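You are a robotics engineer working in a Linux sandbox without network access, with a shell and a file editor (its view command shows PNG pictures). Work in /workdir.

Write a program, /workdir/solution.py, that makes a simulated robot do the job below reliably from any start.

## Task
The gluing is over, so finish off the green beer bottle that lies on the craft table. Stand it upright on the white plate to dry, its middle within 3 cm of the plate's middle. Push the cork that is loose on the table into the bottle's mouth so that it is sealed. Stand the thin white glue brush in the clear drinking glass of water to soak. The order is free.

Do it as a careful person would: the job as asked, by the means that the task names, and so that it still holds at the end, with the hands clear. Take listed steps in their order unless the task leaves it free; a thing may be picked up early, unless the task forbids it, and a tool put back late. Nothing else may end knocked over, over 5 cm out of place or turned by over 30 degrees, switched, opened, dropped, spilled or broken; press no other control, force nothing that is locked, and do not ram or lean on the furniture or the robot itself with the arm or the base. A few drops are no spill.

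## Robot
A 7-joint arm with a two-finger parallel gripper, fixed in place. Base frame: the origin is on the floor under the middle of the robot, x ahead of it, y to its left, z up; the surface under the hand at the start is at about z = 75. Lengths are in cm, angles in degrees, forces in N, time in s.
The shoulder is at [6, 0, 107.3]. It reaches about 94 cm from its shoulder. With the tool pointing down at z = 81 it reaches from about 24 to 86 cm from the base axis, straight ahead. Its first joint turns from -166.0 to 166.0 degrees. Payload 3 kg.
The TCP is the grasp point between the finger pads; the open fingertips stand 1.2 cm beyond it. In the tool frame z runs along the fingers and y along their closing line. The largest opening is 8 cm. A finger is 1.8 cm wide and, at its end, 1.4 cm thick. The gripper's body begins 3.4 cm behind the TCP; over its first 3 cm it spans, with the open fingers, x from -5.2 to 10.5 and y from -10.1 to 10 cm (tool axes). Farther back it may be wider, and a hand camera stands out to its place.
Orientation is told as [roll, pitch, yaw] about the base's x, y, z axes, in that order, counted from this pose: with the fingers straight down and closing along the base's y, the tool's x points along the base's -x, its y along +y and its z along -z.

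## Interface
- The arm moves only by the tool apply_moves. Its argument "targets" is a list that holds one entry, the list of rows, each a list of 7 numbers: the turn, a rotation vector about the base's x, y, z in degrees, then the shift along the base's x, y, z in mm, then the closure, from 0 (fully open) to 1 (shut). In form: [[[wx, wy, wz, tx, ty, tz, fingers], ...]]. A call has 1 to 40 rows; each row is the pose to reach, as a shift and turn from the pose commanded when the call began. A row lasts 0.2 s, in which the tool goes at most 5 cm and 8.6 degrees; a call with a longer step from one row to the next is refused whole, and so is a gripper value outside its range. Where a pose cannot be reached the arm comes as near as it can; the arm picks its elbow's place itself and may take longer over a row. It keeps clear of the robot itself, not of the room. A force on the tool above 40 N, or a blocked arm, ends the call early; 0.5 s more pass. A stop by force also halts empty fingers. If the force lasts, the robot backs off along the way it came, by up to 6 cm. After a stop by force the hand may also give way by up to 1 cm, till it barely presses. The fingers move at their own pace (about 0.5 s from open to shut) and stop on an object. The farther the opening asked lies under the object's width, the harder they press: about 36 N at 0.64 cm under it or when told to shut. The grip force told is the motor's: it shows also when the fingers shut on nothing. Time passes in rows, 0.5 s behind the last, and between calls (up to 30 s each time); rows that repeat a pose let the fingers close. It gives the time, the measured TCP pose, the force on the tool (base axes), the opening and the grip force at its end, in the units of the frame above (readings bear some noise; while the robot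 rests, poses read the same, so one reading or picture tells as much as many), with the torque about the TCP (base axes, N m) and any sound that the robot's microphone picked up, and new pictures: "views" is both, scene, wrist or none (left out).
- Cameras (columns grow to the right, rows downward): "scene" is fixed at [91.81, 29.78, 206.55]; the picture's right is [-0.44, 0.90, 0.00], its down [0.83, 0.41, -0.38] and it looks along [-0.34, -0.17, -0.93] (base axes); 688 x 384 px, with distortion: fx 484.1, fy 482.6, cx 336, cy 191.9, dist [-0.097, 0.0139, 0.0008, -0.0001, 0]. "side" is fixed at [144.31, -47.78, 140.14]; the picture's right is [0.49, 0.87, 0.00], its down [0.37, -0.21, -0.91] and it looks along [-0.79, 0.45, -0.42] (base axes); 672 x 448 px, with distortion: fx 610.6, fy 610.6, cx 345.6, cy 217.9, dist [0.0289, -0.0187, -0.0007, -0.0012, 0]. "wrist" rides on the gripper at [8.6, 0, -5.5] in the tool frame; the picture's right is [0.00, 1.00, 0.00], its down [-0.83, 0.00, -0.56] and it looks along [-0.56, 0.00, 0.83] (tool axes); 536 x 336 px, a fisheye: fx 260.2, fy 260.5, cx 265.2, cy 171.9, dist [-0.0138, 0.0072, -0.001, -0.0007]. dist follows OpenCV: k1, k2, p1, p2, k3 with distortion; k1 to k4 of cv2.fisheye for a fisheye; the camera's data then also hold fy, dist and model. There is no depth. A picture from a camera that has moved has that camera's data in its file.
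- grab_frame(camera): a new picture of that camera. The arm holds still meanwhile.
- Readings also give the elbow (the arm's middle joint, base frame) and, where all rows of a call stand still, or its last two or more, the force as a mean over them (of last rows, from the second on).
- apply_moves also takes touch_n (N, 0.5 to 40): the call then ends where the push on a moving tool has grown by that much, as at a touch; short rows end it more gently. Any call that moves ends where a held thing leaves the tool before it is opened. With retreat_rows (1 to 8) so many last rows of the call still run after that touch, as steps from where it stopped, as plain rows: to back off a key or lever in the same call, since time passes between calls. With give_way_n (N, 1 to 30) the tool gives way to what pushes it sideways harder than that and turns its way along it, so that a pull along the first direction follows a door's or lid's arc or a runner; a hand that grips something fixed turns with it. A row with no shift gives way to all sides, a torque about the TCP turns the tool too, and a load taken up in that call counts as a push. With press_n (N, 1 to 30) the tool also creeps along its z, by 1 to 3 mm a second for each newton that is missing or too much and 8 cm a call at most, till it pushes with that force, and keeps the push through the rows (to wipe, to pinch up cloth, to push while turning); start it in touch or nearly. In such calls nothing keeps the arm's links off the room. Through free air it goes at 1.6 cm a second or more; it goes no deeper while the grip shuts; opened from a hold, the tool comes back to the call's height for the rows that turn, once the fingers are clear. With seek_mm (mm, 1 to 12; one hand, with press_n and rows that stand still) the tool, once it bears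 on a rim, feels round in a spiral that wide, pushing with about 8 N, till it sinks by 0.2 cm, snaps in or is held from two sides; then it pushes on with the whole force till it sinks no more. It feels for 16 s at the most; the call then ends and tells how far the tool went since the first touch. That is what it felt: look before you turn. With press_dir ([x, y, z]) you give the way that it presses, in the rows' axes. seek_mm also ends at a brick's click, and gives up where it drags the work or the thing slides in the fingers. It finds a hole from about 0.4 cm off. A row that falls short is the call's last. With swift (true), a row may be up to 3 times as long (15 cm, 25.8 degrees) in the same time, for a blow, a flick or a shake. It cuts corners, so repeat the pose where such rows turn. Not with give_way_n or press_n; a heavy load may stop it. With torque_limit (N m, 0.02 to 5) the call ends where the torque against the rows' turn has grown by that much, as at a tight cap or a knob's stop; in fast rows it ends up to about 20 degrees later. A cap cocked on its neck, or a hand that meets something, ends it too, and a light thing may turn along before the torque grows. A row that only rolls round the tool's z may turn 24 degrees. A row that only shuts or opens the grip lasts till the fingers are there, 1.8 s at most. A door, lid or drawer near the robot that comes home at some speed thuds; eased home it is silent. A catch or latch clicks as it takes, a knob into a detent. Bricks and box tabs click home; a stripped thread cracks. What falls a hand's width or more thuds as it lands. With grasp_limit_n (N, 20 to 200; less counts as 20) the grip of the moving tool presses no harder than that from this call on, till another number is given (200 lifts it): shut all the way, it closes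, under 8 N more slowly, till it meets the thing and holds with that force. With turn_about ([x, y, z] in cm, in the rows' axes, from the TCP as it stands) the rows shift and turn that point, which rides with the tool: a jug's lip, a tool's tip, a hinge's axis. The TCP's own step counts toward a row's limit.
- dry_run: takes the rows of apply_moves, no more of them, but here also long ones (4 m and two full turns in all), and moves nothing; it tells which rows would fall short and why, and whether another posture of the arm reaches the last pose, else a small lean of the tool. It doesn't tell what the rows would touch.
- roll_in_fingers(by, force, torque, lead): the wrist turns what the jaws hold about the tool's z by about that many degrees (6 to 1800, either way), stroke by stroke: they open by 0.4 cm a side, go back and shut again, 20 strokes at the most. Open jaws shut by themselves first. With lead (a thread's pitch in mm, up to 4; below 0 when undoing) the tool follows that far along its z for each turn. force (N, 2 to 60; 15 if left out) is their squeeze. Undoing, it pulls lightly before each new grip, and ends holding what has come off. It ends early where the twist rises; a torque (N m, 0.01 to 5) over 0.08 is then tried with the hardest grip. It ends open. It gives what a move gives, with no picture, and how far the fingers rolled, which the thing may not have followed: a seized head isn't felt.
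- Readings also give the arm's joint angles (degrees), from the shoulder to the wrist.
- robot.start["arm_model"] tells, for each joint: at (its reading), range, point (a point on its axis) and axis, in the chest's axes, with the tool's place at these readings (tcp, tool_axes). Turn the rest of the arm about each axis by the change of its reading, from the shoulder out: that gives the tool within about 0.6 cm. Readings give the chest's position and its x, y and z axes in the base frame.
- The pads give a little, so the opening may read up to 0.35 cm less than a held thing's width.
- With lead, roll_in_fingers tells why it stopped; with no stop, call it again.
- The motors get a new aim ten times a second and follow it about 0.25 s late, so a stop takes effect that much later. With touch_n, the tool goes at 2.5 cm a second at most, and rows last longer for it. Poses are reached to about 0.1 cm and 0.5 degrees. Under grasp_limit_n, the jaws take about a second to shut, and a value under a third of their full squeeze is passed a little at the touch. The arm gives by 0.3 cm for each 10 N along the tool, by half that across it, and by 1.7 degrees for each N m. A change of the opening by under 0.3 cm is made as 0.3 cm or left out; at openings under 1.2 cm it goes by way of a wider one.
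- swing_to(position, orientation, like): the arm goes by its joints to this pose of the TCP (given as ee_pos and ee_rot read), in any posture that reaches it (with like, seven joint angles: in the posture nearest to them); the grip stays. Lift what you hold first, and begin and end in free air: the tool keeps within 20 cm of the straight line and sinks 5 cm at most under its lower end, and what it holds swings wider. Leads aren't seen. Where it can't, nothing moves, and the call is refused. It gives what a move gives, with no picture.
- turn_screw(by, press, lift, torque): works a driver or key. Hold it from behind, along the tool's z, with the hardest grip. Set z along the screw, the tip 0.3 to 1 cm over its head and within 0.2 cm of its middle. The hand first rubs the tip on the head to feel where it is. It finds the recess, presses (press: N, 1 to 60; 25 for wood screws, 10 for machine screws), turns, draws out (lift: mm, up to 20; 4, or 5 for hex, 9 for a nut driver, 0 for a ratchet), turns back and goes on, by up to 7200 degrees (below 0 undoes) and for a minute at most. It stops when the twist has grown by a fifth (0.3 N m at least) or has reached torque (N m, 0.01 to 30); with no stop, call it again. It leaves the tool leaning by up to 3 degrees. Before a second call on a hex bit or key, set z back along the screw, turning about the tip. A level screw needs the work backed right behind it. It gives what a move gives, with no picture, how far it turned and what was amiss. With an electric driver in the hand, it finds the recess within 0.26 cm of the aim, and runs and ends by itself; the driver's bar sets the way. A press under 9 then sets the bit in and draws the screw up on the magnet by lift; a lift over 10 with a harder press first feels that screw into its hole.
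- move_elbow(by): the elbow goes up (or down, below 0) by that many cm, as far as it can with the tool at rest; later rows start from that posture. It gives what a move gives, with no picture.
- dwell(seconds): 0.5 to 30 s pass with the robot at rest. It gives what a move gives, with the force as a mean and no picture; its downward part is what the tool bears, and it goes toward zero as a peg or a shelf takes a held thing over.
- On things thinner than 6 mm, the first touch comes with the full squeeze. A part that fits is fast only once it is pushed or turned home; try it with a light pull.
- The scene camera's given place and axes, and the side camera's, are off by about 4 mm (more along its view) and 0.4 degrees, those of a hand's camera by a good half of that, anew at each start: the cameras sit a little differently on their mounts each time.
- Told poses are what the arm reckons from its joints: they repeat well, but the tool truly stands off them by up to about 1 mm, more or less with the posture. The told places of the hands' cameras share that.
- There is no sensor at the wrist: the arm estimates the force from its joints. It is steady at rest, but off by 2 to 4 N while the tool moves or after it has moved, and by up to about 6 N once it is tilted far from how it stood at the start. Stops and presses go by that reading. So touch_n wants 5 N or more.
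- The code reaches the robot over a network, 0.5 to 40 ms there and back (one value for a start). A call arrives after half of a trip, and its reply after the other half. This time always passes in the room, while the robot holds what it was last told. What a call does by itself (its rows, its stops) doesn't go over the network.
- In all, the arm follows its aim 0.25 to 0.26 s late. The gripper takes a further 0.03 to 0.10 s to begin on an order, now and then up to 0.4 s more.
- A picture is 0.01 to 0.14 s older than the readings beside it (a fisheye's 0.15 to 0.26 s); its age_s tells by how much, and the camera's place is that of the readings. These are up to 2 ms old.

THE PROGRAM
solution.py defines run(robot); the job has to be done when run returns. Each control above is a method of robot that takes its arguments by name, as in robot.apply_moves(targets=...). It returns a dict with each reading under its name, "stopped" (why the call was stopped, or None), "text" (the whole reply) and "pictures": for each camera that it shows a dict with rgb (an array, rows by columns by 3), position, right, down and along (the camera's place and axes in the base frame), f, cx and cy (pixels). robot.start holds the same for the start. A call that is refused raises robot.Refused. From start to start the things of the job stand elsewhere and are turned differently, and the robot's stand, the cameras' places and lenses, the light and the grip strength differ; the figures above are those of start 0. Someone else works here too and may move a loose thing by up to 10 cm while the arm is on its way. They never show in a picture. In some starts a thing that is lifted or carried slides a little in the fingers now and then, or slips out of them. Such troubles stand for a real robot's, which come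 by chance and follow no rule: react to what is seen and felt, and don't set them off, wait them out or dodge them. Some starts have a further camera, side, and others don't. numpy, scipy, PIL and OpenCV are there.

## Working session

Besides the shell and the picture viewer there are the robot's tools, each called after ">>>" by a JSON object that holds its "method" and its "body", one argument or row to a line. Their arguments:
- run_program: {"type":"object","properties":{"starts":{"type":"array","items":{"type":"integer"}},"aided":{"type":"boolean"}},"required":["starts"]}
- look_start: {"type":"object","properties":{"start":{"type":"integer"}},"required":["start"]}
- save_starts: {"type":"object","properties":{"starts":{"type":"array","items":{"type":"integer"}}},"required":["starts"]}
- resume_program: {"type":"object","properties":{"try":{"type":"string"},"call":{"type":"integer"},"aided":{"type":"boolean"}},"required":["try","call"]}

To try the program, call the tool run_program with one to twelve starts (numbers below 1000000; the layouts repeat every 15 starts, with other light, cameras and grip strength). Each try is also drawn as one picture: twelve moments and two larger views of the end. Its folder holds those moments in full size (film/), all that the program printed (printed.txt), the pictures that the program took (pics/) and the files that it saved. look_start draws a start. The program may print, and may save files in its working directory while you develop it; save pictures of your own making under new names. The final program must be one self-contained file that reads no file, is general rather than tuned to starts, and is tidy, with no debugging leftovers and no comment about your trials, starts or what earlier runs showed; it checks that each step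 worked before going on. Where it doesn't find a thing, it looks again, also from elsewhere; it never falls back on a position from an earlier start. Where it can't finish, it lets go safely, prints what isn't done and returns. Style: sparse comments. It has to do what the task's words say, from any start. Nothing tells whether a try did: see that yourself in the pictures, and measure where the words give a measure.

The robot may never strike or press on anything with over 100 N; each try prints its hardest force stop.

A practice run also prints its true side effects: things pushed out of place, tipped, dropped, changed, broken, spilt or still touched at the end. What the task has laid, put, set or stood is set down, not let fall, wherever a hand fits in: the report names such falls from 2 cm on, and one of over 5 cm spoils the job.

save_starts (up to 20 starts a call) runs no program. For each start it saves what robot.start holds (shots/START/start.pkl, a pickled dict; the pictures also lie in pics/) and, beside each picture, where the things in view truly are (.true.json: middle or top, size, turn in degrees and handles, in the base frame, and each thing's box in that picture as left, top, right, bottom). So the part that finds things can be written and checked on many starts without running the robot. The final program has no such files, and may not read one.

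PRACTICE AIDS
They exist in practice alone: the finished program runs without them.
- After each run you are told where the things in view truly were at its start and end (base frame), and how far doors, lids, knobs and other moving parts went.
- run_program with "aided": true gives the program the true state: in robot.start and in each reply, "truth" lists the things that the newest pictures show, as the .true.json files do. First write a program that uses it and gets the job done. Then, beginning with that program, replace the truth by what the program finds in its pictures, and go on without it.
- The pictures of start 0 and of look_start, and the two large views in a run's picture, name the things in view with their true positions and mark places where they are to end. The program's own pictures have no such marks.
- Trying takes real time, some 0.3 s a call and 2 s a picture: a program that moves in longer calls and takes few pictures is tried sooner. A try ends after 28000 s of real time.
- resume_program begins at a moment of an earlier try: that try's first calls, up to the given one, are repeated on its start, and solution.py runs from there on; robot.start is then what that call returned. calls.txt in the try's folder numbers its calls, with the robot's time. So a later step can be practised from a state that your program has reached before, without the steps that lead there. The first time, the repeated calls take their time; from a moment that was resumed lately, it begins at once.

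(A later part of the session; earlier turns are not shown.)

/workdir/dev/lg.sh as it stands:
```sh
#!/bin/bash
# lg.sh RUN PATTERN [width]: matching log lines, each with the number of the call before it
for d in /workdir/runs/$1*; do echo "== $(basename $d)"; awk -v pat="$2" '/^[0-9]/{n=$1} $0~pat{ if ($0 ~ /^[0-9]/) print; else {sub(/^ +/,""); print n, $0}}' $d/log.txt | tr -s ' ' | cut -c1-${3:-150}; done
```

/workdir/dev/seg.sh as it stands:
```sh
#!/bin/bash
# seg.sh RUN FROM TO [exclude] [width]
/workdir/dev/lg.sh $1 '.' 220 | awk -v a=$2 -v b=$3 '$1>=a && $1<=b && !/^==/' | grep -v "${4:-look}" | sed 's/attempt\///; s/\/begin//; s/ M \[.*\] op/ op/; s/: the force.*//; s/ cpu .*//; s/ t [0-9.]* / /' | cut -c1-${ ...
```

>>> {"method": "run_program", "body": {
  "starts": [60,61,62,63,65,66,68,69,70,71,72,74],
  "aided": true
}}

```text
start 60: the program ran to its end; ended at 188 s after 120 calls; force stops 0; side effects: none; picture: runs/016_start60/film.png
truly, at the start (base frame, cm): beer bottle middle [41.4, 14.0, 78.7], turned -148.0 degrees; plate top [64.6, 24.3, 75.3], turned 90.0 degrees; glue brush middle [49.3, 33.1, 75.4], turned -110.0 degrees; rinsing glass middle [62.7, -9.6, 80.0], turned 19.0 degrees; paint bottle cap middle [33.9, 40.6, 86.2], turned 110.0 degrees; paint bottle cap middle [35.0, 38.7, 85.0], turned 60.0 degrees; purple paint tube cap middle [31.5, 38.6, 84.5], turned -67.0 degrees; pink paint tube cap middle [36.5, 37.2, 84.5], turned 37.0 degrees; white paint tube cap middle [37.5, 40.8, 84.6], turned 108.0 degrees; pink paint tube middle [36.2, 37.6, 80.0], turned 37.0 degrees; purple paint tube middle [32.1, 38.9, 80.1], turned -67.0 degrees; paint bottle middle [33.9, 40.6, 81.0], turned 110.0 degrees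; white paint tube middle [37.0, 40.7, 80.1], turned 108.0 degrees; paint bottle middle [35.0, 38.7, 80.4], turned 60.0 degrees; glue jar middle [37.8, 30.3, 79.7], turned 90.0 degrees; flame tin middle [34.5, 39.9, 79.6], turned 90.0 degrees
truly, at the end (base frame, cm): beer bottle middle [64.5, 24.5, 89.3], turned 145.0 degrees; plate top [64.6, 24.3, 75.3], turned 90.0 degrees; glue brush middle [64.1, -8.2, 83.6], turned -138.0 degrees; rinsing glass middle [62.7, -9.6, 80.0], turned 19.0 degrees; bottle cork middle [64.5, 24.5, 102.9], turned 87.0 degrees; plate middle [64.6, 24.3, 76.1], turned 90.0 degrees; pink paint tube cap middle [36.5, 37.2, 84.5], turned 37.0 degrees; teaspoon middle [71.0, 40.5, 75.7], turned -176.0 degrees; white paint tube cap middle [37.5, 40.8, 84.6], turned 108.0 degrees; yellow sand jar middle [67.5, 3.5, 78.9], turned 82.0 degrees; paint bottle cap middle [35.0, 38.7, 85.0], turned 60.0 degrees; glue jar middle [37.8, 30.3, 79.7], turned 90.0 degrees; paint bottle cap middle [33.9, 40.6, 86.2], turned 110.0 degrees; white paint tube middle [37.0, 40.7, 80.1], turned 108.0 degrees; purple paint tube cap middle [31.5, 38.6, 84.5], turned -67.0 degrees; glue jar lid middle [37.9, 22.0, 75.6], turned 90.0 degrees
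truly, parts that move: small spray bottle trigger turns from 0 (shut) to 20 (open) degrees: -0 at the start, -0 to -0 on the way, -0 at the end; banding wheel plate turns from 0 (shut) to 360 (open) degrees: -0 at the start, -0 to -0 on the way, -0 at the end; spares drawer slides from 0 (shut) to 95 (open) mm: 0 at the start, 0 to 0 on the way, 0 at the end; dial turns from 0 (shut) to 355 (open) degrees: 0 at the start, 0 to 0 on the way, 0 at the end; tubes drawer slides from 0 (shut) to 95 (open) mm: 0 at the start, 0 to 0 on the way, 0 at the end; sticks drawer slides from 0 (shut) to 95 (open) mm: 0 at the start, 0 to 0 on the way, 0 at the end
120 Done.
120 time 187.6 cpu 51

start 61: the program ran to its end; ended at 193 s after 124 calls; force stops 0; side effects: none; picture: runs/016_start61/film.png
truly, at the start (base frame, cm): beer bottle middle [41.4, 14.0, 78.7], turned -148.0 degrees; plate top [64.6, 24.3, 75.3], turned 90.0 degrees; glue brush middle [49.3, 33.2, 75.4], turned -110.0 degrees; rinsing glass middle [61.8, -5.8, 80.0], turned 15.0 degrees; small spray bottle trigger middle [39.0, -28.0, 93.0], turned to -0.0 degrees (shut 0.0, open 20.0); red sand jar lid middle [35.8, -19.0, 82.6], turned 87.0 degrees; small spray bottle middle [36.0, -28.5, 86.2], turned -170.0 degrees; blue sand jar lid middle [35.0, -9.5, 82.6], turned 78.0 degrees; funnel middle [47.7, -17.6, 79.1], turned -70.0 degrees; red sand jar middle [35.8, -19.0, 78.9], turned 87.0 degrees; banding wheel plate middle [43.5, -40.5, 80.5], turned to -0.0 degrees (shut 0.0, open 360.0); blue sand jar middle [35.0, -9.5, 78.9], turned 78.0 degrees; mixing cup middle [61.5, -19.5, 78.0], turned 90.0 degrees; banding wheel middle [43.5, -40.5, 77.3], turned 90.0 degrees
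truly, at the end (base frame, cm): beer bottle middle [64.7, 24.5, 89.3], turned 151.0 degrees; plate top [64.6, 24.3, 75.3], turned 90.0 degrees; glue brush middle [62.7, -4.0, 83.6], turned -120.0 degrees; rinsing glass middle [61.8, -5.8, 80.0], turned 15.0 degrees; bottle cork middle [64.7, 24.5, 102.9], turned 109.0 degrees; plate middle [64.6, 24.3, 76.1], turned 90.0 degrees; yellow sand jar middle [67.5, 3.5, 78.9], turned 82.0 degrees; teaspoon middle [71.0, 40.5, 75.7], turned -176.0 degrees; pink paint tube cap middle [36.5, 37.3, 84.5], turned 37.0 degrees; white paint tube cap middle [37.5, 40.9, 84.6], turned 108.0 degrees; glue jar middle [37.8, 30.4, 79.7], turned 90.0 degrees; paint bottle cap middle [35.0, 38.7, 85.0], turned 60.0 degrees; paint bottle cap middle [33.9, 40.6, 86.2], turned 110.0 degrees; glue jar lid middle [37.8, 21.9, 75.6], turned 90.0 degrees; white paint tube middle [37.0, 40.7, 80.1], turned 108.0 degrees; purple paint tube cap middle [31.5, 38.6, 84.5], turned -67.0 degrees
truly, parts that move: small spray bottle trigger turns from 0 (shut) to 20 (open) degrees: -0 at the start, -0 to -0 on the way, -0 at the end; banding wheel plate turns from 0 (shut) to 360 (open) degrees: -0 at the start, -0 to -0 on the way, -0 at the end; spares drawer slides from 0 (shut) to 95 (open) mm: 0 at the start, 0 to 0 on the way, 0 at the end; dial turns from 0 (shut) to 355 (open) degrees: 0 at the start, 0 to 0 on the way, 0 at the end; tubes drawer slides from 0 (shut) to 95 (open) mm: 0 at the start, 0 to 0 on the way, 0 at the end; sticks drawer slides from 0 (shut) to 95 (open) mm: 0 at the start, 0 to 0 on the way, 0 at the end; corks drawer slides from 0 (shut) to 95 (open) mm: 0 at the start, 0 to 0 on the way, 0 at the end
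124 Done.
124 time 192.6 cpu 55

start 62: the program ran to its end; ended at 189 s after 123 calls; force stops 0; side effects: none; picture: runs/016_start62/film.png
truly, at the start (base frame, cm): beer bottle middle [41.4, 19.0, 78.7], turned -148.0 degrees; plate top [64.6, 29.3, 75.3], turned 90.0 degrees; glue brush middle [49.3, 38.1, 75.4], turned -110.0 degrees; rinsing glass middle [64.4, -5.4, 80.0], turned 89.0 degrees; small spray bottle trigger middle [39.0, -23.0, 93.0], turned to -0.0 degrees (shut 0.0, open 20.0); red sand jar lid middle [35.8, -14.0, 82.6], turned 87.0 degrees; small spray bottle middle [36.0, -23.5, 86.2], turned -170.0 degrees; funnel middle [47.7, -12.6, 79.1], turned -70.0 degrees; blue sand jar lid middle [35.0, -4.5, 82.6], turned 78.0 degrees; red sand jar middle [35.8, -14.0, 78.9], turned 87.0 degrees; mixing cup middle [61.5, -14.5, 78.0], turned 90.0 degrees; banding wheel plate middle [43.5, -35.5, 80.5], turned to -0.0 degrees (shut 0.0, open 360.0); blue sand jar middle [35.0, -4.5, 78.9], turned 78.0 degrees; sponge middle [74.5, -17.5, 76.6]; water bowl middle [70.0, -34.0, 77.8], turned 90.0 degrees; yellow sand jar middle [67.5, 8.5, 78.9], turned 82.0 degrees
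truly, at the end (base frame, cm): beer bottle middle [64.8, 29.6, 89.3], turned 151.0 degrees; plate top [64.6, 29.3, 75.3], turned 90.0 degrees; glue brush middle [63.5, -3.7, 83.6], turned -61.0 degrees; rinsing glass middle [64.4, -5.4, 80.0], turned 88.0 degrees; bottle cork middle [64.8, 29.6, 102.9], turned 90.0 degrees; plate middle [64.6, 29.3, 76.1], turned 90.0 degrees; teaspoon middle [71.0, 45.5, 75.7], turned -176.0 degrees; yellow sand jar middle [67.5, 8.5, 78.9], turned 82.0 degrees; glue jar middle [37.8, 35.3, 79.7], turned 90.0 degrees; glue jar lid middle [37.8, 26.9, 75.6], turned 90.0 degrees; flame tin middle [34.5, 44.9, 79.6], turned 90.0 degrees
truly, parts that move: small spray bottle trigger turns from 0 (shut) to 20 (open) degrees: -0 at the start, -0 to -0 on the way, -0 at the end; banding wheel plate turns from 0 (shut) to 360 (open) degrees: -0 at the start, -0 to -0 on the way, -0 at the end; spares drawer slides from 0 (shut) to 95 (open) mm: 0 at the start, 0 to 0 on the way, 0 at the end; sticks drawer slides from 0 (shut) to 95 (open) mm: 0 at the start, 0 to 0 on the way, 0 at the end; tubes drawer slides from 0 (shut) to 95 (open) mm: 0 at the start, 0 to 0 on the way, 0 at the end; dial turns from 0 (shut) to 355 (open) degrees: 0 at the start, 0 to 0 on the way, 0 at the end; corks drawer slides from 0 (shut) to 95 (open) mm: 0 at the start, 0 to 0 on the way, 0 at the end
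123 Done.
123 time 188.8 cpu 54

start 63: the program ran to its end; ended at 281 s after 181 calls; force stops 0; side effects: none; picture: runs/016_start63/film.png
truly, at the start (base frame, cm): beer bottle middle [41.4, 24.0, 78.7], turned -148.0 degrees; plate top [64.6, 34.3, 75.3], turned 90.0 degrees; glue brush middle [49.3, 43.1, 75.4], turned -110.0 degrees; rinsing glass middle [59.6, 2.1, 80.0], turned -47.0 degrees; small spray bottle trigger middle [39.0, -18.0, 93.0], turned to -0.0 degrees (shut 0.0, open 20.0); red sand jar lid middle [35.8, -9.0, 82.6], turned 87.0 degrees; small spray bottle middle [36.0, -18.5, 86.2], turned -170.0 degrees; blue sand jar lid middle [35.0, 0.5, 82.6], turned 78.0 degrees; funnel middle [47.7, -7.6, 79.1], turned -70.0 degrees; red sand jar middle [35.8, -9.0, 78.9], turned 87.0 degrees; blue sand jar middle [35.0, 0.5, 78.9], turned 78.0 degrees; mixing cup middle [61.5, -9.5, 78.0], turned 90.0 degrees; banding wheel plate middle [43.5, -30.5, 80.5], turned to -0.0 degrees (shut 0.0, open 360.0); banding wheel middle [43.5, -30.5, 77.3], turned 90.0 degrees
truly, at the end (base frame, cm): beer bottle middle [64.9, 34.5, 89.3], turned 129.0 degrees; plate top [64.6, 34.3, 75.3], turned 90.0 degrees; glue brush middle [58.8, 3.9, 83.6], turned -61.0 degrees; rinsing glass middle [59.6, 2.1, 80.0], turned -47.0 degrees; bottle cork middle [64.9, 34.5, 102.9], turned 111.0 degrees; plate middle [64.6, 34.3, 76.1], turned 90.0 degrees; yellow sand jar middle [67.5, 13.5, 78.9], turned 82.0 degrees; teaspoon middle [71.0, 50.5, 75.7], turned -176.0 degrees; pink paint tube cap middle [36.5, 47.2, 84.5], turned 37.0 degrees; white paint tube cap middle [37.5, 50.8, 84.6], turned 108.0 degrees; paint bottle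 cap middle [35.0, 48.7, 85.0], turned 60.0 degrees; glue jar middle [37.8, 40.3, 79.7], turned 90.0 degrees; paint bottle cap middle [33.9, 50.6, 86.2], turned 110.0 degrees; pink paint tube middle [36.2, 47.6, 80.0], turned 37.0 degrees; white paint tube middle [37.0, 50.7, 80.1], turned 108.0 degrees; glue jar lid middle [38.1, 32.6, 75.6], turned 86.0 degrees
truly, parts that move: small spray bottle trigger turns from 0 (shut) to 20 (open) degrees: -0 at the start, -0 to -0 on the way, -0 at the end; banding wheel plate turns from 0 (shut) to 360 (open) degrees: -0 at the start, -0 to -0 on the way, -0 at the end; spares drawer slides from 0 (shut) to 95 (open) mm: 0 at the start, 0 to 0 on the way, 0 at the end; sticks drawer slides from 0 (shut) to 95 (open) mm: 0 at the start, 0 to 0 on the way, 0 at the end; tubes drawer slides from 0 (shut) to 95 (open) mm: 0 at the start, 0 to 0 on the way, 0 at the end; dial turns from 0 (shut) to 355 (open) degrees: 0 at the start, 0 to 0 on the way, 0 at the end; corks drawer slides from 0 (shut) to 95 (open) mm: 0 at the start, 0 to 0 on the way, 0 at the end
54 stand_bottle: it slipped out of the fingers
82 stand_bottle: it slipped out of the fingers
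181 Done.
181 time 280.5 cpu 66

start 65: the program ran to its end; ended at 202 s after 127 calls; force stops 0; side effects: none; picture: runs/016_start65/film.png
truly, at the start (base frame, cm): beer bottle middle [46.4, 19.0, 78.7], turned -148.0 degrees; plate top [77.6, 27.9, 75.3], turned -6.0 degrees; glue brush middle [54.3, 38.1, 75.4], turned -110.0 degrees; rinsing glass middle [51.8, -0.8, 80.0], turned -85.0 degrees; small spray bottle trigger middle [44.0, -23.0, 93.0], turned to -0.0 degrees (shut 0.0, open 20.0); blue sand jar lid middle [40.0, -4.5, 82.6], turned 78.0 degrees; red sand jar lid middle [40.8, -14.0, 82.6], turned 87.0 degrees; blue sand jar middle [40.0, -4.5, 78.9], turned 78.0 degrees; red sand jar middle [40.8, -14.0, 78.9], turned 87.0 degrees; small spray bottle middle [41.0, -23.5, 86.2], turned -170.0 degrees; funnel middle [52.7, -12.6, 79.1], turned -70.0 degrees; mixing cup middle [66.5, -14.5, 78.0], turned 90.0 degrees; yellow sand jar middle [72.5, 8.5, 78.9], turned 82.0 degrees; glue jar lid middle [42.8, 26.9, 75.7], turned 89.0 degrees
truly, at the end (base frame, cm): beer bottle middle [77.5, 28.0, 89.3], turned 111.0 degrees; plate top [77.6, 27.9, 75.3], turned -6.0 degrees; glue brush middle [50.8, 0.9, 83.6], turned -59.0 degrees; rinsing glass middle [51.8, -0.8, 80.0], turned -85.0 degrees; bottle cork middle [77.5, 28.0, 102.9], turned 108.0 degrees; plate middle [77.6, 27.9, 76.1], turned -6.0 degrees; yellow sand jar middle [72.5, 8.5, 78.9], turned 82.0 degrees; teaspoon middle [76.0, 45.5, 75.7], turned -176.0 degrees; yellow sand jar lid middle [80.5, 2.5, 75.5], turned 90.0 degrees; pink paint tube cap middle [41.5, 42.2, 84.5], turned 37.0 degrees; white paint tube cap middle [42.5, 45.8, 84.6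], turned 108.0 degrees
truly, parts that move: small spray bottle trigger turns from 0 (shut) to 20 (open) degrees: -0 at the start, -0 to -0 on the way, -0 at the end; banding wheel plate turns from 0 (shut) to 360 (open) degrees: -0 at the start, -0 to -0 on the way, -0 at the end; spares drawer slides from 0 (shut) to 95 (open) mm: 0 at the start, 0 to 0 on the way, 0 at the end; sticks drawer slides from 0 (shut) to 95 (open) mm: 0 at the start, 0 to 0 on the way, 0 at the end; tubes drawer slides from 0 (shut) to 95 (open) mm: 0 at the start, 0 to 0 on the way, 0 at the end; corks drawer slides from 0 (shut) to 95 (open) mm: 0 at the start, 0 to 0 on the way, 0 at the end; dial turns from 0 (shut) to 355 (open) degrees: 0 at the start, 0 to 0 on the way, 0 at the end
127 Done.
127 time 201.3 cpu 53

start 66: the program ran to its end; ended at 193 s after 121 calls; force stops 0; side effects: none; picture: runs/016_start66/film.png
truly, at the start (base frame, cm): beer bottle middle [41.4, 19.0, 78.7], turned -148.0 degrees; plate top [64.6, 29.3, 75.3], turned 90.0 degrees; glue brush middle [49.3, 38.2, 75.4], turned -110.0 degrees; rinsing glass middle [63.4, -1.9, 80.0], turned 155.0 degrees; small spray bottle trigger middle [39.0, -23.0, 93.0], turned to -0.0 degrees (shut 0.0, open 20.0); red sand jar lid middle [35.8, -14.0, 82.6], turned 87.0 degrees; small spray bottle middle [36.0, -23.5, 86.2], turned -170.0 degrees; blue sand jar lid middle [35.0, -4.5, 82.6], turned 78.0 degrees; funnel middle [47.7, -12.6, 79.1], turned -70.0 degrees; red sand jar middle [35.8, -14.0, 78.9], turned 87.0 degrees; mixing cup middle [61.5, -14.5, 78.0], turned 90.0 degrees; banding wheel plate middle [43.5, -35.5, 80.5], turned to -0.0 degrees (shut 0.0, open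 360.0); blue sand jar middle [35.0, -4.5, 78.9], turned 78.0 degrees; banding wheel middle [43.5, -35.5, 77.3], turned 90.0 degrees; sponge middle [74.5, -17.5, 76.6]; water bowl middle [70.0, -34.0, 77.8], turned 90.0 degrees
truly, at the end (base frame, cm): beer bottle middle [65.1, 29.5, 89.3], turned 151.0 degrees; plate top [64.6, 29.3, 75.3], turned 90.0 degrees; glue brush middle [63.0, 0.1, 83.6], turned -79.0 degrees; rinsing glass middle [63.4, -1.9, 80.0], turned 155.0 degrees; bottle cork middle [65.1, 29.5, 102.9], turned 109.0 degrees; plate middle [64.6, 29.3, 76.1], turned 90.0 degrees; teaspoon middle [71.0, 45.5, 75.7], turned -176.0 degrees; pink paint tube cap middle [36.5, 42.3, 84.5], turned 37.0 degrees; yellow sand jar middle [67.5, 8.5, 78.9], turned 82.0 degrees; white paint tube cap middle [37.5, 45.9, 84.6], turned 108.0 degrees; paint bottle cap middle [35.0, 43.7, 85.0], turned 60.0 degrees; glue jar middle [37.8, 35.4, 79.7], turned 90.0 degrees; paint bottle cap middle [33.9, 45.6, 86.2], turned 110.0 degrees; pink paint tube middle [36.2, 42.6, 80.0], turned 37.0 degrees; purple paint tube cap middle [31.5, 43.6, 84.5], turned -67.0 degrees; glue jar lid middle [37.8, 26.9, 75.6], turned 89.0 degrees
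truly, parts that move: small spray bottle trigger turns from 0 (shut) to 20 (open) degrees: -0 at the start, -0 to -0 on the way, -0 at the end; banding wheel plate turns from 0 (shut) to 360 (open) degrees: -0 at the start, -0 to -0 on the way, -0 at the end; spares drawer slides from 0 (shut) to 95 (open) mm: 0 at the start, 0 to 0 on the way, 0 at the end; sticks drawer slides from 0 (shut) to 95 (open) mm: 0 at the start, 0 to 0 on the way, 0 at the end; tubes drawer slides from 0 (shut) to 95 (open) mm: 0 at the start, 0 to 0 on the way, 0 at the end; dial turns from 0 (shut) to 355 (open) degrees: 0 at the start, 0 to 0 on the way, 0 at the end; corks drawer slides from 0 (shut) to 95 (open) mm: 0 at the start, 0 to 0 on the way, 0 at the end
121 Done.
121 time 192.6 cpu 51

start 68: the program did not end by itself; ended at 175 s after 119 calls; force stops 0; side effects: none; picture: runs/016_start68/film.png
truly, at the start (base frame, cm): beer bottle middle [48.6, 61.0, 78.7], turned 32.0 degrees; plate top [19.7, 51.8, 75.3], turned -8.0 degrees; glue brush middle [39.2, 32.6, 75.4], turned -10.0 degrees; rinsing glass middle [26.2, 81.4, 80.0], turned -85.0 degrees; plate middle [19.7, 51.8, 76.1], turned -8.0 degrees; teaspoon middle [19.0, 34.5, 75.7], turned 4.0 degrees; bottle cork middle [2.0, 70.0, 76.6], turned -90.0 degrees
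truly, at the end (base frame, cm): beer bottle middle [20.4, 51.0, 89.3], turned 62.0 degrees; plate top [19.7, 51.8, 75.3], turned -8.0 degrees; glue brush middle [25.2, 83.1, 83.6], turned -60.0 degrees; rinsing glass middle [26.2, 81.4, 80.0], turned -85.0 degrees; bottle cork middle [20.4, 51.0, 102.9], turned -104.0 degrees; teaspoon middle [19.0, 34.5, 75.7], turned 4.0 degrees; white paint tube cap middle [52.5, 34.2, 84.6], turned -72.0 degrees; pink paint tube cap middle [53.5, 37.7, 84.5], turned -143.0 degrees; paint bottle cap middle [55.0, 36.3, 85.0], turned -120.0 degrees; paint bottle cap middle [56.1, 34.4, 86.2], turned -70.0 degrees; plate middle [19.7, 51.8, 76.1], turned -8.0 degrees; white paint tube middle [53.0, 34.3, 80.1], turned -72.0 degrees; pink paint tube middle [53.8, 37.4, 80.0], turned -143.0 degrees; purple paint tube cap middle [58.5, 36.4, 84.5], turned 113.0 degrees; glue jar middle [52.2, 44.6, 79.7], turned -90.0 degrees; paint bottle middle [55.0, 36.3, 80.4], turned -120.0 degrees
truly, parts that move: small spray bottle trigger turns from 0 (shut) to 20 (open) degrees: -0 at the start, -0 to -0 on the way, -0 at the end

start 69: the program ran to its end; ended at 201 s after 121 calls; force stops 0; side effects: none; picture: runs/016_start69/film.png
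truly, at the start (base frame, cm): beer bottle middle [39.1, -12.3, 78.7], turned 167.0 degrees; plate top [68.7, -27.4, 75.3], turned 37.0 degrees; glue brush middle [58.3, -4.4, 75.4], turned -155.0 degrees; rinsing glass middle [41.1, -40.0, 80.0], turned -40.0 degrees; paint bottle cap middle [52.7, 11.8, 86.2], turned 65.0 degrees; purple paint tube cap middle [49.6, 12.1, 84.5], turned -112.0 degrees; paint bottle cap middle [52.1, 9.7, 85.0], turned 15.0 degrees; pink paint tube cap middle [52.1, 7.6, 84.5], turned -8.0 degrees; white paint tube cap middle [55.4, 9.4, 84.6], turned 63.0 degrees; purple paint tube middle [50.2, 11.8, 80.1], turned -112.0 degrees; pink paint tube middle [52.2, 8.0, 80.0], turned -8.0 degrees; paint bottle middle [52.7, 11.8, 81.0], turned 65.0 degrees; paint bottle middle [52.1, 9.7, 80.4], turned 15.0 degrees; glue jar middle [48.2, 1.8, 79.7], turned 45.0 degrees; flame tin middle [52.6, 10.8, 79.6], turned 45.0 degrees; glue jar lid middle [42.2, -4.2, 75.7], turned 44.0 degrees
truly, at the end (base frame, cm): beer bottle middle [69.1, -27.1, 89.3], turned 170.0 degrees; plate top [68.7, -27.4, 75.3], turned 37.0 degrees; glue brush middle [43.0, -39.5, 83.6], turned -161.0 degrees; rinsing glass middle [41.1, -40.0, 80.0], turned -40.0 degrees; bottle cork middle [69.1, -27.1, 102.9], turned 64.0 degrees; plate middle [68.7, -27.4, 76.1], turned 37.0 degrees; yellow sand jar middle [50.2, -38.2, 78.9], turned 37.0 degrees; teaspoon middle [78.8, -14.5, 75.7], turned 139.0 degrees; yellow sand jar lid middle [51.6, -48.1, 75.5], turned 45.0 degrees
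truly, parts that move: small spray bottle trigger turns from 0 (shut) to 20 (open) degrees: -0 at the start, -0 to -0 on the way, -0 at the end; banding wheel plate turns from 0 (shut) to 360 (open) degrees: -0 at the start, -0 to -0 on the way, -0 at the end; spares drawer slides from 0 (shut) to 95 (open) mm: 0 at the start, 0 to 0 on the way, 0 at the end; dial turns from 0 (shut) to 355 (open) degrees: 0 at the start, 0 to 0 on the way, 0 at the end; sticks drawer slides from 0 (shut) to 95 (open) mm: 0 at the start, 0 to 0 on the way, 0 at the end; tubes drawer slides from 0 (shut) to 95 (open) mm: 0 at the start, 0 to 0 on the way, 0 at the end
121 Done.
121 time 200.3 cpu 54

start 70: the program ran to its end; ended at 198 s after 121 calls; force stops 0; side effects: none; picture: runs/016_start70/film.png
truly, at the start (base frame, cm): beer bottle middle [35.6, -15.8, 78.7], turned 167.0 degrees; plate top [59.3, -25.0, 75.3], turned 45.0 degrees; glue brush middle [54.8, -7.9, 75.4], turned -155.0 degrees; rinsing glass middle [38.0, -48.9, 80.0], turned 172.0 degrees; pink paint tube cap middle [48.6, 4.1, 84.5], turned -8.0 degrees; paint bottle cap middle [48.6, 6.1, 85.0], turned 15.0 degrees; paint bottle cap middle [49.2, 8.3, 86.2], turned 65.0 degrees; glue jar middle [44.6, -1.7, 79.7], turned 45.0 degrees; purple paint tube cap middle [46.1, 8.5, 84.5], turned -112.0 degrees; white paint tube cap middle [51.9, 5.9, 84.6], turned 63.0 degrees; glue jar lid middle [38.7, -7.8, 75.7], turned 44.0 degrees; blue sand jar lid middle [14.5, -27.9, 82.6], turned 33.0 degrees; pink paint tube middle [48.7, 4.5, 80.0], turned -8.0 degrees; paint bottle middle [48.6, 6.1, 80.4], turned 15.0 degrees; purple paint tube middle [46.7, 8.3, 80.1], turned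 -112.0 degrees; white paint tube middle [51.4, 6.1, 80.1], turned 63.0 degrees
truly, at the end (base frame, cm): beer bottle middle [59.2, -24.7, 89.3], turned 112.0 degrees; plate top [59.3, -25.0, 75.3], turned 45.0 degrees; glue brush middle [39.4, -47.5, 83.6], turned -139.0 degrees; rinsing glass middle [38.0, -48.9, 80.0], turned 172.0 degrees; bottle cork middle [59.2, -24.7, 102.9], turned 45.0 degrees; plate middle [59.3, -25.0, 76.1], turned 45.0 degrees; pink paint tube cap middle [48.6, 4.1, 84.5], turned -8.0 degrees; white paint tube cap middle [51.9, 5.9, 84.6], turned 63.0 degrees; teaspoon middle [75.3, -18.0, 75.7], turned 139.0 degrees; paint bottle cap middle [48.6, 6.1, 85.0], turned 15.0 degrees; yellow sand jar middle [46.7, -41.7, 78.9], turned 37.0 degrees; glue jar middle [44.6, -1.7, 79.7], turned 45.0 degrees; paint bottle cap middle [49.2, 8.3, 86.2], turned 65.0 degrees; pink paint tube middle [48.7, 4.5, 80.0], turned -8.0 degrees; purple paint tube cap middle [46.1, 8.5, 84.5], turned -112.0 degrees; glue jar lid middle [38.7, -7.7, 75.6], turned 44.0 degrees
truly, parts that move: small spray bottle trigger turns from 0 (shut) to 20 (open) degrees: -0 at the start, -0 to -0 on the way, -0 at the end; banding wheel plate turns from 0 (shut) to 360 (open) degrees: -0 at the start, -0 to -0 on the way, -0 at the end; spares drawer slides from 0 (shut) to 95 (open) mm: 0 at the start, 0 to 0 on the way, 0 at the end; dial turns from 0 (shut) to 355 (open) degrees: 0 at the start, 0 to 0 on the way, 0 at the end; tubes drawer slides from 0 (shut) to 95 (open) mm: 0 at the start, 0 to 0 on the way, 0 at the end; sticks drawer slides from 0 (shut) to 95 (open) mm: 0 at the start, 0 to 0 on the way, 0 at the end
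121 Done.
121 time 197.4 cpu 52

start 71: the program did not end by itself; ended at 158 s after 103 calls; force stops 0; side effects: none; picture: runs/016_start71/film.png
truly, at the start (base frame, cm): beer bottle middle [41.4, 24.0, 78.7], turned -148.0 degrees; plate top [70.8, 33.0, 75.3], turned -10.0 degrees; glue brush middle [49.3, 43.1, 75.4], turned -110.0 degrees; rinsing glass middle [60.3, 3.2, 80.0], turned 175.0 degrees; pink paint tube cap middle [36.5, 47.2, 84.5], turned 37.0 degrees; paint bottle cap middle [35.0, 48.7, 85.0], turned 60.0 degrees; glue jar middle [37.8, 40.3, 79.7], turned 90.0 degrees; paint bottle cap middle [33.9, 50.6, 86.2], turned 110.0 degrees; purple paint tube cap middle [31.5, 48.6, 84.5], turned -67.0 degrees; white paint tube cap middle [37.5, 50.8, 84.6], turned 108.0 degrees; glue jar lid middle [37.8, 31.9, 75.7], turned 89.0 degrees; pink paint tube middle [36.2, 47.6, 80.0], turned 37.0 degrees; purple paint tube middle [32.1, 48.9, 80.1], turned -67.0 degrees; paint bottle middle [35.0, 48.7, 80.4], turned 60.0 degrees; white paint tube middle [37.0, 50.7, 80.1], turned 108.0 degrees; paint bottle middle [33.9, 50.6, 81.0], turned 110.0 degrees
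truly, at the end (base frame, cm): beer bottle middle [70.9, 32.6, 89.3], turned 111.0 degrees; plate top [70.8, 33.0, 75.3], turned -11.0 degrees; glue brush middle [59.2, 4.8, 83.6], turned -57.0 degrees; rinsing glass middle [60.3, 3.2, 80.0], turned 175.0 degrees; bottle cork middle [70.9, 32.6, 103.0], turned 106.0 degrees; plate middle [70.8, 33.0, 76.1], turned -11.0 degrees; yellow sand jar middle [67.5, 13.5, 78.9], turned 82.0 degrees; teaspoon middle [71.0, 50.5, 75.7], turned -176.0 degrees; yellow sand jar lid middle [75.5, 7.5, 75.5], turned 90.0 degrees; pink paint tube cap middle [36.5, 47.2, 84.5], turned 37.0 degrees; white paint tube cap middle [37.5, 50.8, 84.6], turned 108.0 degrees; glue jar middle [37.8, 40.3, 79.7], turned 90.0 degrees
truly, parts that move: small spray bottle trigger turns from 0 (shut) to 20 (open) degrees: -0 at the start, -0 to -0 on the way, -0 at the end; banding wheel plate turns from 0 (shut) to 360 (open) degrees: -0 at the start, -0 to -0 on the way, -0 at the end; dial turns from 0 (shut) to 355 (open) degrees: 0 at the start, 0 to 0 on the way, 0 at the end; spares drawer slides from 0 (shut) to 95 (open) mm: 0 at the start, 0 to 0 on the way, 0 at the end; sticks drawer slides from 0 (shut) to 95 (open) mm: 0 at the start, 0 to 0 on the way, 0 at the end; tubes drawer slides from 0 (shut) to 95 (open) mm: 0 at the start, 0 to 0 on the way, 0 at the end; corks drawer slides from 0 (shut) to 95 (open) mm: 0 at the start, 0 to 0 on the way, 0 at the end; kitchen scale tare button slides from 0 (shut) to 2 (open) mm: -0 at the start, -0 to -0 on the way, -0 at the end

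start 72: the program did not end by itself; ended at 184 s after 127 calls; force stops 0; side effects: cork is still touched; picture: runs/016_start72/film.png
truly, at the start (base frame, cm): beer bottle middle [36.4, 19.0, 78.7], turned -148.0 degrees; plate top [65.9, 29.8, 75.3], turned 86.0 degrees; glue brush middle [44.3, 38.2, 75.4], turned -110.0 degrees; rinsing glass middle [54.8, -1.7, 80.0], turned -95.0 degrees; paint bottle cap middle [28.9, 45.6, 86.2], turned 110.0 degrees; paint bottle cap middle [30.0, 43.7, 85.0], turned 60.0 degrees; pink paint tube cap middle [31.5, 42.3, 84.5], turned 37.0 degrees; purple paint tube cap middle [26.5, 43.6, 84.5], turned -67.0 degrees; white paint tube cap middle [32.5, 45.8, 84.6], turned 108.0 degrees; pink paint tube middle [31.2, 42.6, 80.0], turned 37.0 degrees; purple paint tube middle [27.1, 43.9, 80.1], turned -67.0 degrees; glue jar middle [32.8, 35.4, 79.7], turned 90.0 degrees; white paint tube middle [32.0, 45.7, 80.1], turned 108.0 degrees; paint bottle middle [30.0, 43.7, 80.4], turned 60.0 degrees; paint bottle middle [28.9, 45.6, 81.0], turned 110.0 degrees; flame tin middle [29.5, 44.9, 79.6], turned 90.0 degrees
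truly, at the end (base frame, cm): beer bottle middle [65.7, 29.5, 89.3], turned -161.0 degrees; plate top [65.9, 29.8, 75.3], turned 86.0 degrees; glue brush middle [53.8, 0.0, 83.6], turned -60.0 degrees; rinsing glass middle [54.8, -1.7, 80.0], turned -95.0 degrees; bottle cork middle [82.9, 9.9, 83.6], turned 90.0 degrees; yellow sand jar lid middle [70.5, 2.5, 75.5], turned 90.0 degrees; yellow sand jar middle [62.5, 8.5, 78.9], turned 82.0 degrees; plate middle [65.9, 29.8, 76.1], turned 86.0 degrees; sponge middle [69.5, -17.5, 76.6]; mixing cup middle [56.5, -14.5, 78.0], turned 90.0 degrees; teaspoon middle [66.0, 45.5, 75.7], turned -176.0 degrees
truly, parts that move: small spray bottle trigger turns from 0 (shut) to 20 (open) degrees: -0 at the start, -0 to -0 on the way, -0 at the end; banding wheel plate turns from 0 (shut) to 360 (open) degrees: -0 at the start, -0 to -0 on the way, -0 at the end; spares drawer slides from 0 (shut) to 95 (open) mm: 0 at the start, 0 to 0 on the way, 0 at the end; sticks drawer slides from 0 (shut) to 95 (open) mm: 0 at the start, 0 to 0 on the way, 0 at the end; tubes drawer slides from 0 (shut) to 95 (open) mm: 0 at the start, 0 to 0 on the way, 0 at the end; corks drawer slides from 0 (shut) to 95 (open) mm: 0 at the start, 0 to 0 on the way, 0 at the end; dial turns from 0 (shut) to 355 (open) degrees: 0 at the start, 0 to 0 on the way, 0 at the end; kitchen scale tare button slides from 0 (shut) to 2 (open) mm: -0 at the start, -0 to -0 on the way, -0 at the end
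55 stand_bottle: it slipped out of the fingers

start 74: the program ran to its end; ended at 232 s after 154 calls; force stops 0; side effects: plate was pushed out of place; picture: runs/016_start74/film.png
truly, at the start (base frame, cm): beer bottle middle [36.4, 19.0, 78.7], turned -148.0 degrees; plate top [63.4, 26.0, 75.3], turned -99.0 degrees; glue brush middle [44.3, 38.1, 75.4], turned -110.0 degrees; rinsing glass middle [54.8, -3.1, 80.0], turned 65.0 degrees; pink paint tube cap middle [31.5, 42.2, 84.5], turned 37.0 degrees; paint bottle cap middle [30.0, 43.7, 85.0], turned 60.0 degrees; white paint tube cap middle [32.5, 45.8, 84.6], turned 108.0 degrees; paint bottle cap middle [28.9, 45.6, 86.2], turned 110.0 degrees; purple paint tube cap middle [26.5, 43.6, 84.5], turned -67.0 degrees; glue jar middle [32.8, 35.3, 79.7], turned 90.0 degrees; pink paint tube middle [31.2, 42.6, 80.0], turned 37.0 degrees; white paint tube middle [32.0, 45.7, 80.1], turned 108.0 degrees; paint bottle middle [30.0, 43.7, 80.4], turned 60.0 degrees; paint bottle middle [28.9, 45.6, 81.0], turned 110.0 degrees; purple paint tube middle [27.1, 43.9, 80.1], turned -67.0 degrees; glue jar lid middle [32.8, 26.9, 75.7], turned 89.0 degrees
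truly, at the end (base frame, cm): beer bottle middle [70.9, 27.2, 89.3], turned 179.0 degrees; plate top [71.0, 26.6, 75.3], turned -90.0 degrees; glue brush middle [56.3, -1.9, 83.6], turned -140.0 degrees; rinsing glass middle [54.8, -3.1, 80.0], turned 65.0 degrees; bottle cork middle [70.9, 27.2, 102.9], turned 103.0 degrees; plate middle [71.0, 26.6, 76.1], turned -90.0 degrees; yellow sand jar middle [62.5, 8.5, 78.9], turned 82.0 degrees; teaspoon middle [66.0, 45.5, 75.7], turned -176.0 degrees; yellow sand jar lid middle [70.5, 2.5, 75.5], turned 90.0 degrees
truly, parts that move: small spray bottle trigger turns from 0 (shut) to 20 (open) degrees: -0 at the start, -0 to -0 on the way, -0 at the end; banding wheel plate turns from 0 (shut) to 360 (open) degrees: -0 at the start, -0 to -0 on the way, -0 at the end; spares drawer slides from 0 (shut) to 95 (open) mm: 0 at the start, 0 to 0 on the way, 0 at the end; sticks drawer slides from 0 (shut) to 95 (open) mm: 0 at the start, 0 to 0 on the way, 0 at the end; tubes drawer slides from 0 (shut) to 95 (open) mm: 0 at the start, 0 to 0 on the way, 0 at the end; corks drawer slides from 0 (shut) to 95 (open) mm: 0 at the start, 0 to 0 on the way, 0 at the end; dial turns from 0 (shut) to 355 (open) degrees: 0 at the start, 0 to 0 on the way, 0 at the end; kitchen scale tare button slides from 0 (shut) to 2 (open) mm: -0 at the start, -0 to -0 on the way, -0 at the end
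57 stand_bottle: it slipped out of the fingers
154 Done.
154 time 232.0 cpu 63
```

```bash
cd /workdir; for s in 68 71 72; do ls -la runs/016_start$s | tail -n +4 | awk '{print $5,$9}' | tr '\n' ' '; echo; cat runs/016_start$s/printed.txt; tail -2 runs/016_start$s/calls.txt; done; free -g; nproc; cat /sys/fs/cgroup/memory.max /sys/fs/cgroup/memory.events /sys/fs/cgroup/memory.peak 2>/dev/null; dmesg 2>/dev/null | tail -5
```

```text
2490 calls.txt 4096 film 1632089 film.png 4096 pics 0 printed.txt 65739 solution.py 
118 175.3 s swing_to
119 175.3 s grab_frame
2141 calls.txt 4096 film 1486105 film.png 4096 pics 0 printed.txt 65739 solution.py 
102 156.5 s apply_moves
103 158.1 s apply_moves
2666 calls.txt 4096 film 1451087 film.png 4096 pics 47 printed.txt 65739 solution.py 
55 stand_bottle: it slipped out of the fingers
126 183.0 s apply_moves
127 184.3 s apply_moves
               total        used        free      shared  buff/cache   available
Mem:               3           0           3           0           0           3
Swap:              0           0           0
2
```

```bash
cd /workdir; dev/lg.sh 016_start74 'TRUTH|PRINT|INHAND' 150; dev/seg.sh 016_start74 52 57;  dev/lg.sh 016_start63 'TRUTH|PRINT|INHAND' 150; dev/seg.sh 016_start63 50 54; dev/seg.sh 016_start63 78 82
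```

```text
== 016_start74
33 INHAND glue brush None -> [ 3.93 -0.03 3.08] tilt 1
41 TRUTH glue brush [56.3, -2.0, 84.7] -> [56.3, -1.9, 83.6] yaw -140.0 -140.0 tilt 60
53 INHAND beer bottle None -> [1.1 0.04 0.63] tilt 90
57 TRUTH beer bottle [38.4, 23.6, 90.1] -> [36.9, 20.9, 78.8] yaw -87.0 -69.0 tilt 90
57 TRUTH plate [63.4, 26.0, 75.3] -> [71.0, 26.6, 75.3] yaw -99.0 -90.0 tilt None
57 PRINT stand_bottle: it slipped out of the fingers
84 INHAND beer bottle None -> [ 0.97 -0.03 0.51] tilt 90
89 INHAND beer bottle [ 0.97 -0.03 0.51] -> [ 0.93 -0.03 0.77] tilt 11
97 INHAND beer bottle [ 0.93 -0.03 0.77] -> [0.54 0.05 0.79] tilt 1
124 INHAND bottle cork None -> [ 0.18 -0.02 1.34] tilt 1
133 TRUTH bottle cork [70.9, 27.2, 103.4] -> [70.9, 27.2, 103.0] yaw 104.0 103.0 tilt 0
154 PRINT Done.
154 PRINT time 232.0 cpu 63
52 apply [36.99, 18.06, 79.33] [ 0 0 -57] F [0.1, 0.7, 0.4] op 8.0 
53 apply [36.97, 18.06, 79.32] [ 0 0 -57] F [0.0, 0.7, 1.0] op 7.52 
53 INHAND beer bottle None -> [1.1 0.04 0.63] tilt 90
54 apply [36.97, 18.05, 79.32] [ 0 0 -57] F [-0.1, 0.7, 0.6] op 7.52 
55 apply [36.99, 18.04, 86.32] [ 0 0 -57] F [-0.7, 0.1, -5.9] op 7.48 
55 plan stand_bottle way [(11, 0)] gap/strain 7.6#27/0.0 5.4#28/0.0 3.7#27/0.0
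56 swing [39.56, 23.69, 90.47] [-15 7 -1] F [-0.8, -0.4, -5.4] op 7.48 q [ 5 1 32 143 -10 52 45] dq 2 
57 swing [42.73, 24.38, 94.75] [-22 17 26] F [-0.5, 0.4, -0.8] op 0.0 q [ 7 5 33 131 -21 68 24] dq 14 the held thing left the tool; the commanded pose
57 TRUTH beer bottle [38.4, 23.6, 90.1] -> [36.9, 20.9, 78.8] yaw -87.0 -69.0 tilt 90
57 TRUTH plate [63.4, 26.0, 75.3] -> [71.0, 26.6, 75.3] yaw -99.0 -90.0 tilt None
57 PRINT stand_bottle: it slipped out of the fingers
== 016_start63
33 INHAND glue brush None -> [3.98 0.02 3.19] tilt 1
41 TRUTH glue brush [58.9, 3.7, 84.5] -> [58.8, 3.9, 83.6] yaw -60.0 -61.0 tilt 60
52 INHAND beer bottle None -> [ 1.12 -0.03 0.68] tilt 90
54 TRUTH beer bottle [41.4, 24.0, 78.7] -> [39.9, 23.0, 78.8] yaw -148.0 -147.0 tilt 90
54 TRUTH glue jar lid [37.9, 32.0, 75.7] -> [38.1, 32.6, 75.6] yaw 90.0 86.0 tilt 180
54 PRINT stand_bottle: it slipped out of the fingers
80 INHAND beer bottle None -> [ 0.99 -0.02 0.51] tilt 90
82 PRINT stand_bottle: it slipped out of the fingers
109 INHAND beer bottle None -> [1.07 0.02 0.53] tilt 90
150 INHAND bottle cork None -> [ 0.34 -0.09 1.3 ] tilt 1
159 TRUTH bottle cork [65.0, 34.4, 103.5] -> [64.9, 34.5, 103.0] yaw 109.0 110.0 tilt 0
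181 PRINT Done.
181 PRINT time 280.5 cpu 66
50 apply [41.98, 23.08, 84.75] [ 0 0 -57] F [-0.1, -1.2, -0.8] op 8.0 
51 apply [42.06, 23.1, 79.39] [ 0 0 -57] F [0.3, -0.9, 0.8] op 8.0 
52 apply [42.03, 23.07, 79.38] [ 0 0 -57] F [-0.5, -1.1, 0.7] op 7.51 
52 INHAND beer bottle None -> [ 1.12 -0.03 0.68] tilt 90
53 apply [42.02, 23.07, 79.38] [ 0 0 -57] F [-0.1, -1.1, 0.6] op 7.5 
54 apply [42.03, 23.01, 85.66] [ 0 0 -57] F [0.0, -1.9, 0.0] op 2.51 stopped in row 4: the held thing left the tool; the commande
54 TRUTH beer bottle [41.4, 24.0, 78.7] -> [39.9, 23.0, 78.8] yaw -148.0 -147.0 tilt 90
54 TRUTH glue jar lid [37.9, 32.0, 75.7] -> [38.1, 32.6, 75.6] yaw 90.0 86.0 tilt 180
54 PRINT stand_bottle: it slipped out of the fingers
78 apply [40.41, 22.05, 84.82] [ 0 0 -56] F [0.3, -0.6, -1.0] op 8.0 
79 apply [40.39, 22.09, 79.3] [ 0 0 -57] F [0.0, -0.5, -0.9] op 8.0 
80 apply [40.36, 22.08, 79.31] [ 0 0 -57] F [0.2, -1.2, -1.2] op 7.53 
80 INHAND beer bottle None -> [ 0.99 -0.02 0.51] tilt 90
81 apply [40.36, 22.08, 79.31] [ 0 0 -57] F [0.1, -0.5, -0.5] op 7.51 
82 apply [40.36, 21.99, 86.08] [ 0 0 -57] F [-0.7, -1.2, -1.5] op 0.0 stopped in row 4: the held thing left the tool; the commande
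82 PRINT stand_bottle: it slipped out of the fingers
```

```bash
cd /workdir; sed -n 50,56p runs/016_start72/calls.txt | tr '\n' ';'; echo; for r in 007 008 009 012 016; do for d in runs/${r}_*; do [ -f $d/log.txt ] && dev/lg.sh $(basename $d) 'INHAND beer|left the tool' 100 | sed 's/INHAND beer bottle//; s/apply.*op/SLIP op/; s/swing.*op/SLIP swing op/; s/stopped.*//; s/\[[^]]*\] ->/->/; s/None ->//' | tr '\n' ' '; echo; done; done 2>/dev/null | grep tilt | cut -c1-220
cat > solution.py <<'E'
import numpy as np
from scipy.spatial.transform import Rotation
def show(r):
    R = Rotation.from_euler("xyz", r["ee_rot"], degrees=True).as_matrix() @ np.diag([-1,1,-1])
    t = [t for t in r.get('truth') or [] if t['name']=='beer bottle']
    print(r['time'], r['ee_pos'][2], r['opening'], r['grip_force'], r['ft_force'][2], t and (np.round((np.array(t[0]['centre'])-r['ee_pos'])@R,2), t[0]['tilt']), (r['stopped'] or '')[:40])
def run(robot):
    show(robot.apply_moves(targets=[[[0,0,0,0,0,-1.5*(i+1),0] for i in range(8)]], touch_n=6, views='wrist'))
    show(robot.apply_moves(targets=[[[0,0,0,0,0,0,1]]*3], grasp_limit_n=20))
    show(robot.apply_moves(targets=[[[0,0,0,0,0,0,1]]*3], grasp_limit_n=200, views='wrist'))
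    show(robot.apply_moves(targets=[[[0,0,0,0,0,17.5*(i+1),1] for i in range(4)]], views='wrist'))
E
```

```text
50 75.4 s grab_frame;51 77.1 s apply_moves;52 80.4 s apply_moves;53 81.9 s apply_moves;54 83.0 s apply_moves;55 84.5 s apply_moves;56 84.5 s grab_frame;
== 007_start0 55   [-0.88 0.02 0.66] tilt 90 
== 007_start1 52   [-0.74 0.02 0.68] tilt 90 
== 007_start2 53   [-0.91 0.01 0.67] tilt 90 
== 007_start3 53   [-0.68 0.02 0.73] tilt 90 
== 007_start4 51   [-0.55 -0.1 0.65] tilt 90 
== 007_start5 53   [-0.46 0.01 0.68] tilt 90 57  -> [-0.48 -0.02 0.95] tilt 78 
== 008_start11 52   [1.03 0.06 0.61] tilt 90 54  -> [ 1.22 -0.03 0.46] tilt 95 61  -> [ 0.7 -0.05 0.57] tilt 1 
== 008_start13 64   [ 0.81 -0.05 0.64] tilt 90 
== 008_start5 52   [1.23 0.02 0.64] tilt 90 
== 008_start6 52   [0.78 0.04 0.63] tilt 90 87 SLIP op 
== 008_start7 53   [0.97 0.06 0.66] tilt 90 
== 008_start8 125   [ 0.81 -0.05 0.62] tilt 90 
== 008_start9 54   [1.14 0.05 0.62] tilt 90 
== 009_start10 51   [0.73 0. 0.79] tilt 90 61  -> [0.93 0.14 0.74] tilt 2 
== 009_start12 52   [0.91 0.05 0.71] tilt 90 56  -> [ 0.21 -0.07 0.82] tilt 19 
== 009_start14 52   [ 1.14 -0.02 0.67] tilt 90 56  -> [ 0.51 -0.01 0.76] tilt 1 
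== 009_start5 51   [ 1.5 -0.06 0.64] tilt 90 
== 009_start6 51   [0.86 0.06 0.62] tilt 90 54  -> [0.43 0.06 0.73] tilt 38 
== 009_start8 53   [ 0.94 -0.02 0.64] tilt 90 
== 009_start9 52   [0.66 0.05 0.65] tilt 90 
== 012_start45 51   [ 0.92 -0.05 0.69] tilt 90 
== 012_start46 52   [0.94 0.12 0.61] tilt 90 
== 012_start47 75   [1.19 0.03 0.61] tilt 90 80  -> [0.69 0.05 0.65] tilt 3 
== 012_start48 51   [0.9 0.02 0.6 ] tilt 90 52 SLIP op 79   [1.04 0. 0.53] tilt 90 
== 012_start49 51   [ 0.92 -0.04 0.62] tilt 90 
== 012_start52 50   [ 1.06 -0.01 0.62] tilt 90 
== 012_start56 51   [ 0.69 -0.07 0.49] tilt 90 
== 012_start58 49   [ 0.92 -0.08 0.65] tilt 90 
== 016_start60 52   [ 0.86 -0.04 0.68] tilt 90 
== 016_start61 53   [ 0.97 -0.06 0.56] tilt 90 
== 016_start62 51   [ 0.98 -0.04 0.68] tilt 90 
== 016_start63 52   [ 1.12 -0.03 0.68] tilt 90 54 SLIP oppe 80   [ 0.99 -0.02 0.51] tilt 90 82 SLIP op 0.0 sto 109   [1.07 0.02 0.53] tilt 90 
== 016_start65 54   [ 1.01 -0. 0.61] tilt 90 
== 016_start66 51   [1. 0. 0.68] tilt 90 
== 016_start69 54   [1.16 0.02 0.69] tilt 90 
== 016_start70 51   [0.83 0.04 0.53] tilt 90 
== 016_start74 53   [1.1 0.04 0.63] tilt 90 57 SLIP swing op 0.0 q [  84   [ 0.97 -0.03 0.51] tilt 90 89  -> [ 0.93 -0.03 0.77] tilt 11 97  -> [0.54 0.05 0.79] tilt 1 
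```

>>> {"method": "resume_program", "body": {
  "try": "016_start63",
  "call": 51,
  "aided": true
}}

```text
start 63: the program ran to its end; ended at 83 s after 4 calls; force stops 0; side effects: none; picture: runs/017_start63/film.png
truly, at the start (base frame, cm): beer bottle middle [41.4, 24.0, 78.7], turned -148.0 degrees; plate top [64.6, 34.3, 75.3], turned 90.0 degrees; glue brush middle [49.3, 43.1, 75.4], turned -110.0 degrees; rinsing glass middle [59.6, 2.1, 80.0], turned -47.0 degrees; small spray bottle trigger middle [39.0, -18.0, 93.0], turned to -0.0 degrees (shut 0.0, open 20.0); red sand jar lid middle [35.8, -9.0, 82.6], turned 87.0 degrees; small spray bottle middle [36.0, -18.5, 86.2], turned -170.0 degrees; blue sand jar lid middle [35.0, 0.5, 82.6], turned 78.0 degrees; funnel middle [47.7, -7.6, 79.1], turned -70.0 degrees; red sand jar middle [35.8, -9.0, 78.9], turned 87.0 degrees; blue sand jar middle [35.0, 0.5, 78.9], turned 78.0 degrees; mixing cup middle [61.5, -9.5, 78.0], turned 90.0 degrees; banding wheel plate middle [43.5, -30.5, 80.5], turned to -0.0 degrees (shut 0.0, open 360.0); banding wheel middle [43.5, -30.5, 77.3], turned 90.0 degrees
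truly, at the end (base frame, cm): beer bottle middle [42.1, 24.3, 78.8], turned -148.0 degrees; plate top [64.6, 34.3, 75.3], turned 90.0 degrees; glue brush middle [58.8, 3.9, 83.6], turned -61.0 degrees; rinsing glass middle [59.6, 2.1, 80.0], turned -47.0 degrees; glue jar lid middle [37.9, 32.0, 75.6], turned 90.0 degrees; glue jar middle [37.8, 40.3, 79.7], turned 90.0 degrees; blue sand jar lid middle [35.0, 0.5, 82.6], turned 78.0 degrees; blue sand jar middle [35.0, 0.5, 78.9], turned 78.0 degrees; pink paint tube cap middle [36.5, 47.2, 84.5], turned 37.0 degrees; pink paint tube middle [36.2, 47.6, 80.0], turned 37.0 degrees; paint bottle cap middle [35.0, 48.7, 85.0], turned 60.0 degrees; plate middle [64.6, 34.3, 76.1], turned 90.0 degrees; paint bottle middle [35.0, 48.7, 80.4], turned 60.0 degrees; purple paint tube cap middle [31.5, 48.6, 84.5], turned -67.0 degrees; yellow sand jar middle [67.5, 13.5, 78.9], turned 82.0 degrees; purple paint tube middle [32.1, 48.9, 80.1], turned -67.0 degrees
truly, parts that move: small spray bottle trigger turns from 0 (shut) to 20 (open) degrees: -0 at the start, -0 to -0 on the way, -0 at the end; banding wheel plate turns from 0 (shut) to 360 (open) degrees: -0 at the start, -0 to -0 on the way, -0 at the end; spares drawer slides from 0 (shut) to 95 (open) mm: 0 at the start, 0 to 0 on the way, 0 at the end; sticks drawer slides from 0 (shut) to 95 (open) mm: 0 at the start, 0 to 0 on the way, 0 at the end; tubes drawer slides from 0 (shut) to 95 (open) mm: 0 at the start, 0 to 0 on the way, 0 at the end; dial turns from 0 (shut) to 355 (open) degrees: 0 at the start, 0 to 0 on the way, 0 at the end; corks drawer slides from 0 (shut) to 95 (open) mm: 0 at the start, 0 to 0 on the way, 0 at the end
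79.0 79.08 8.0 0.0 0.1 (array([ 1.08, -0.07,  0.38]), 90) stopped in row 4: the force on the tool 
80.3 79.06 7.51 18.0 -0.3 (array([ 1.16, -0.  ,  0.36]), 90) 
81.4 79.06 7.51 25.9 -0.2 (array([ 1.16, -0.  ,  0.36]), 90) 
82.6 85.35 1.2 0.0 -1.6 (array([1.04, 0.71, 6.55]), 90) stopped in row 4: the held thing left th
```

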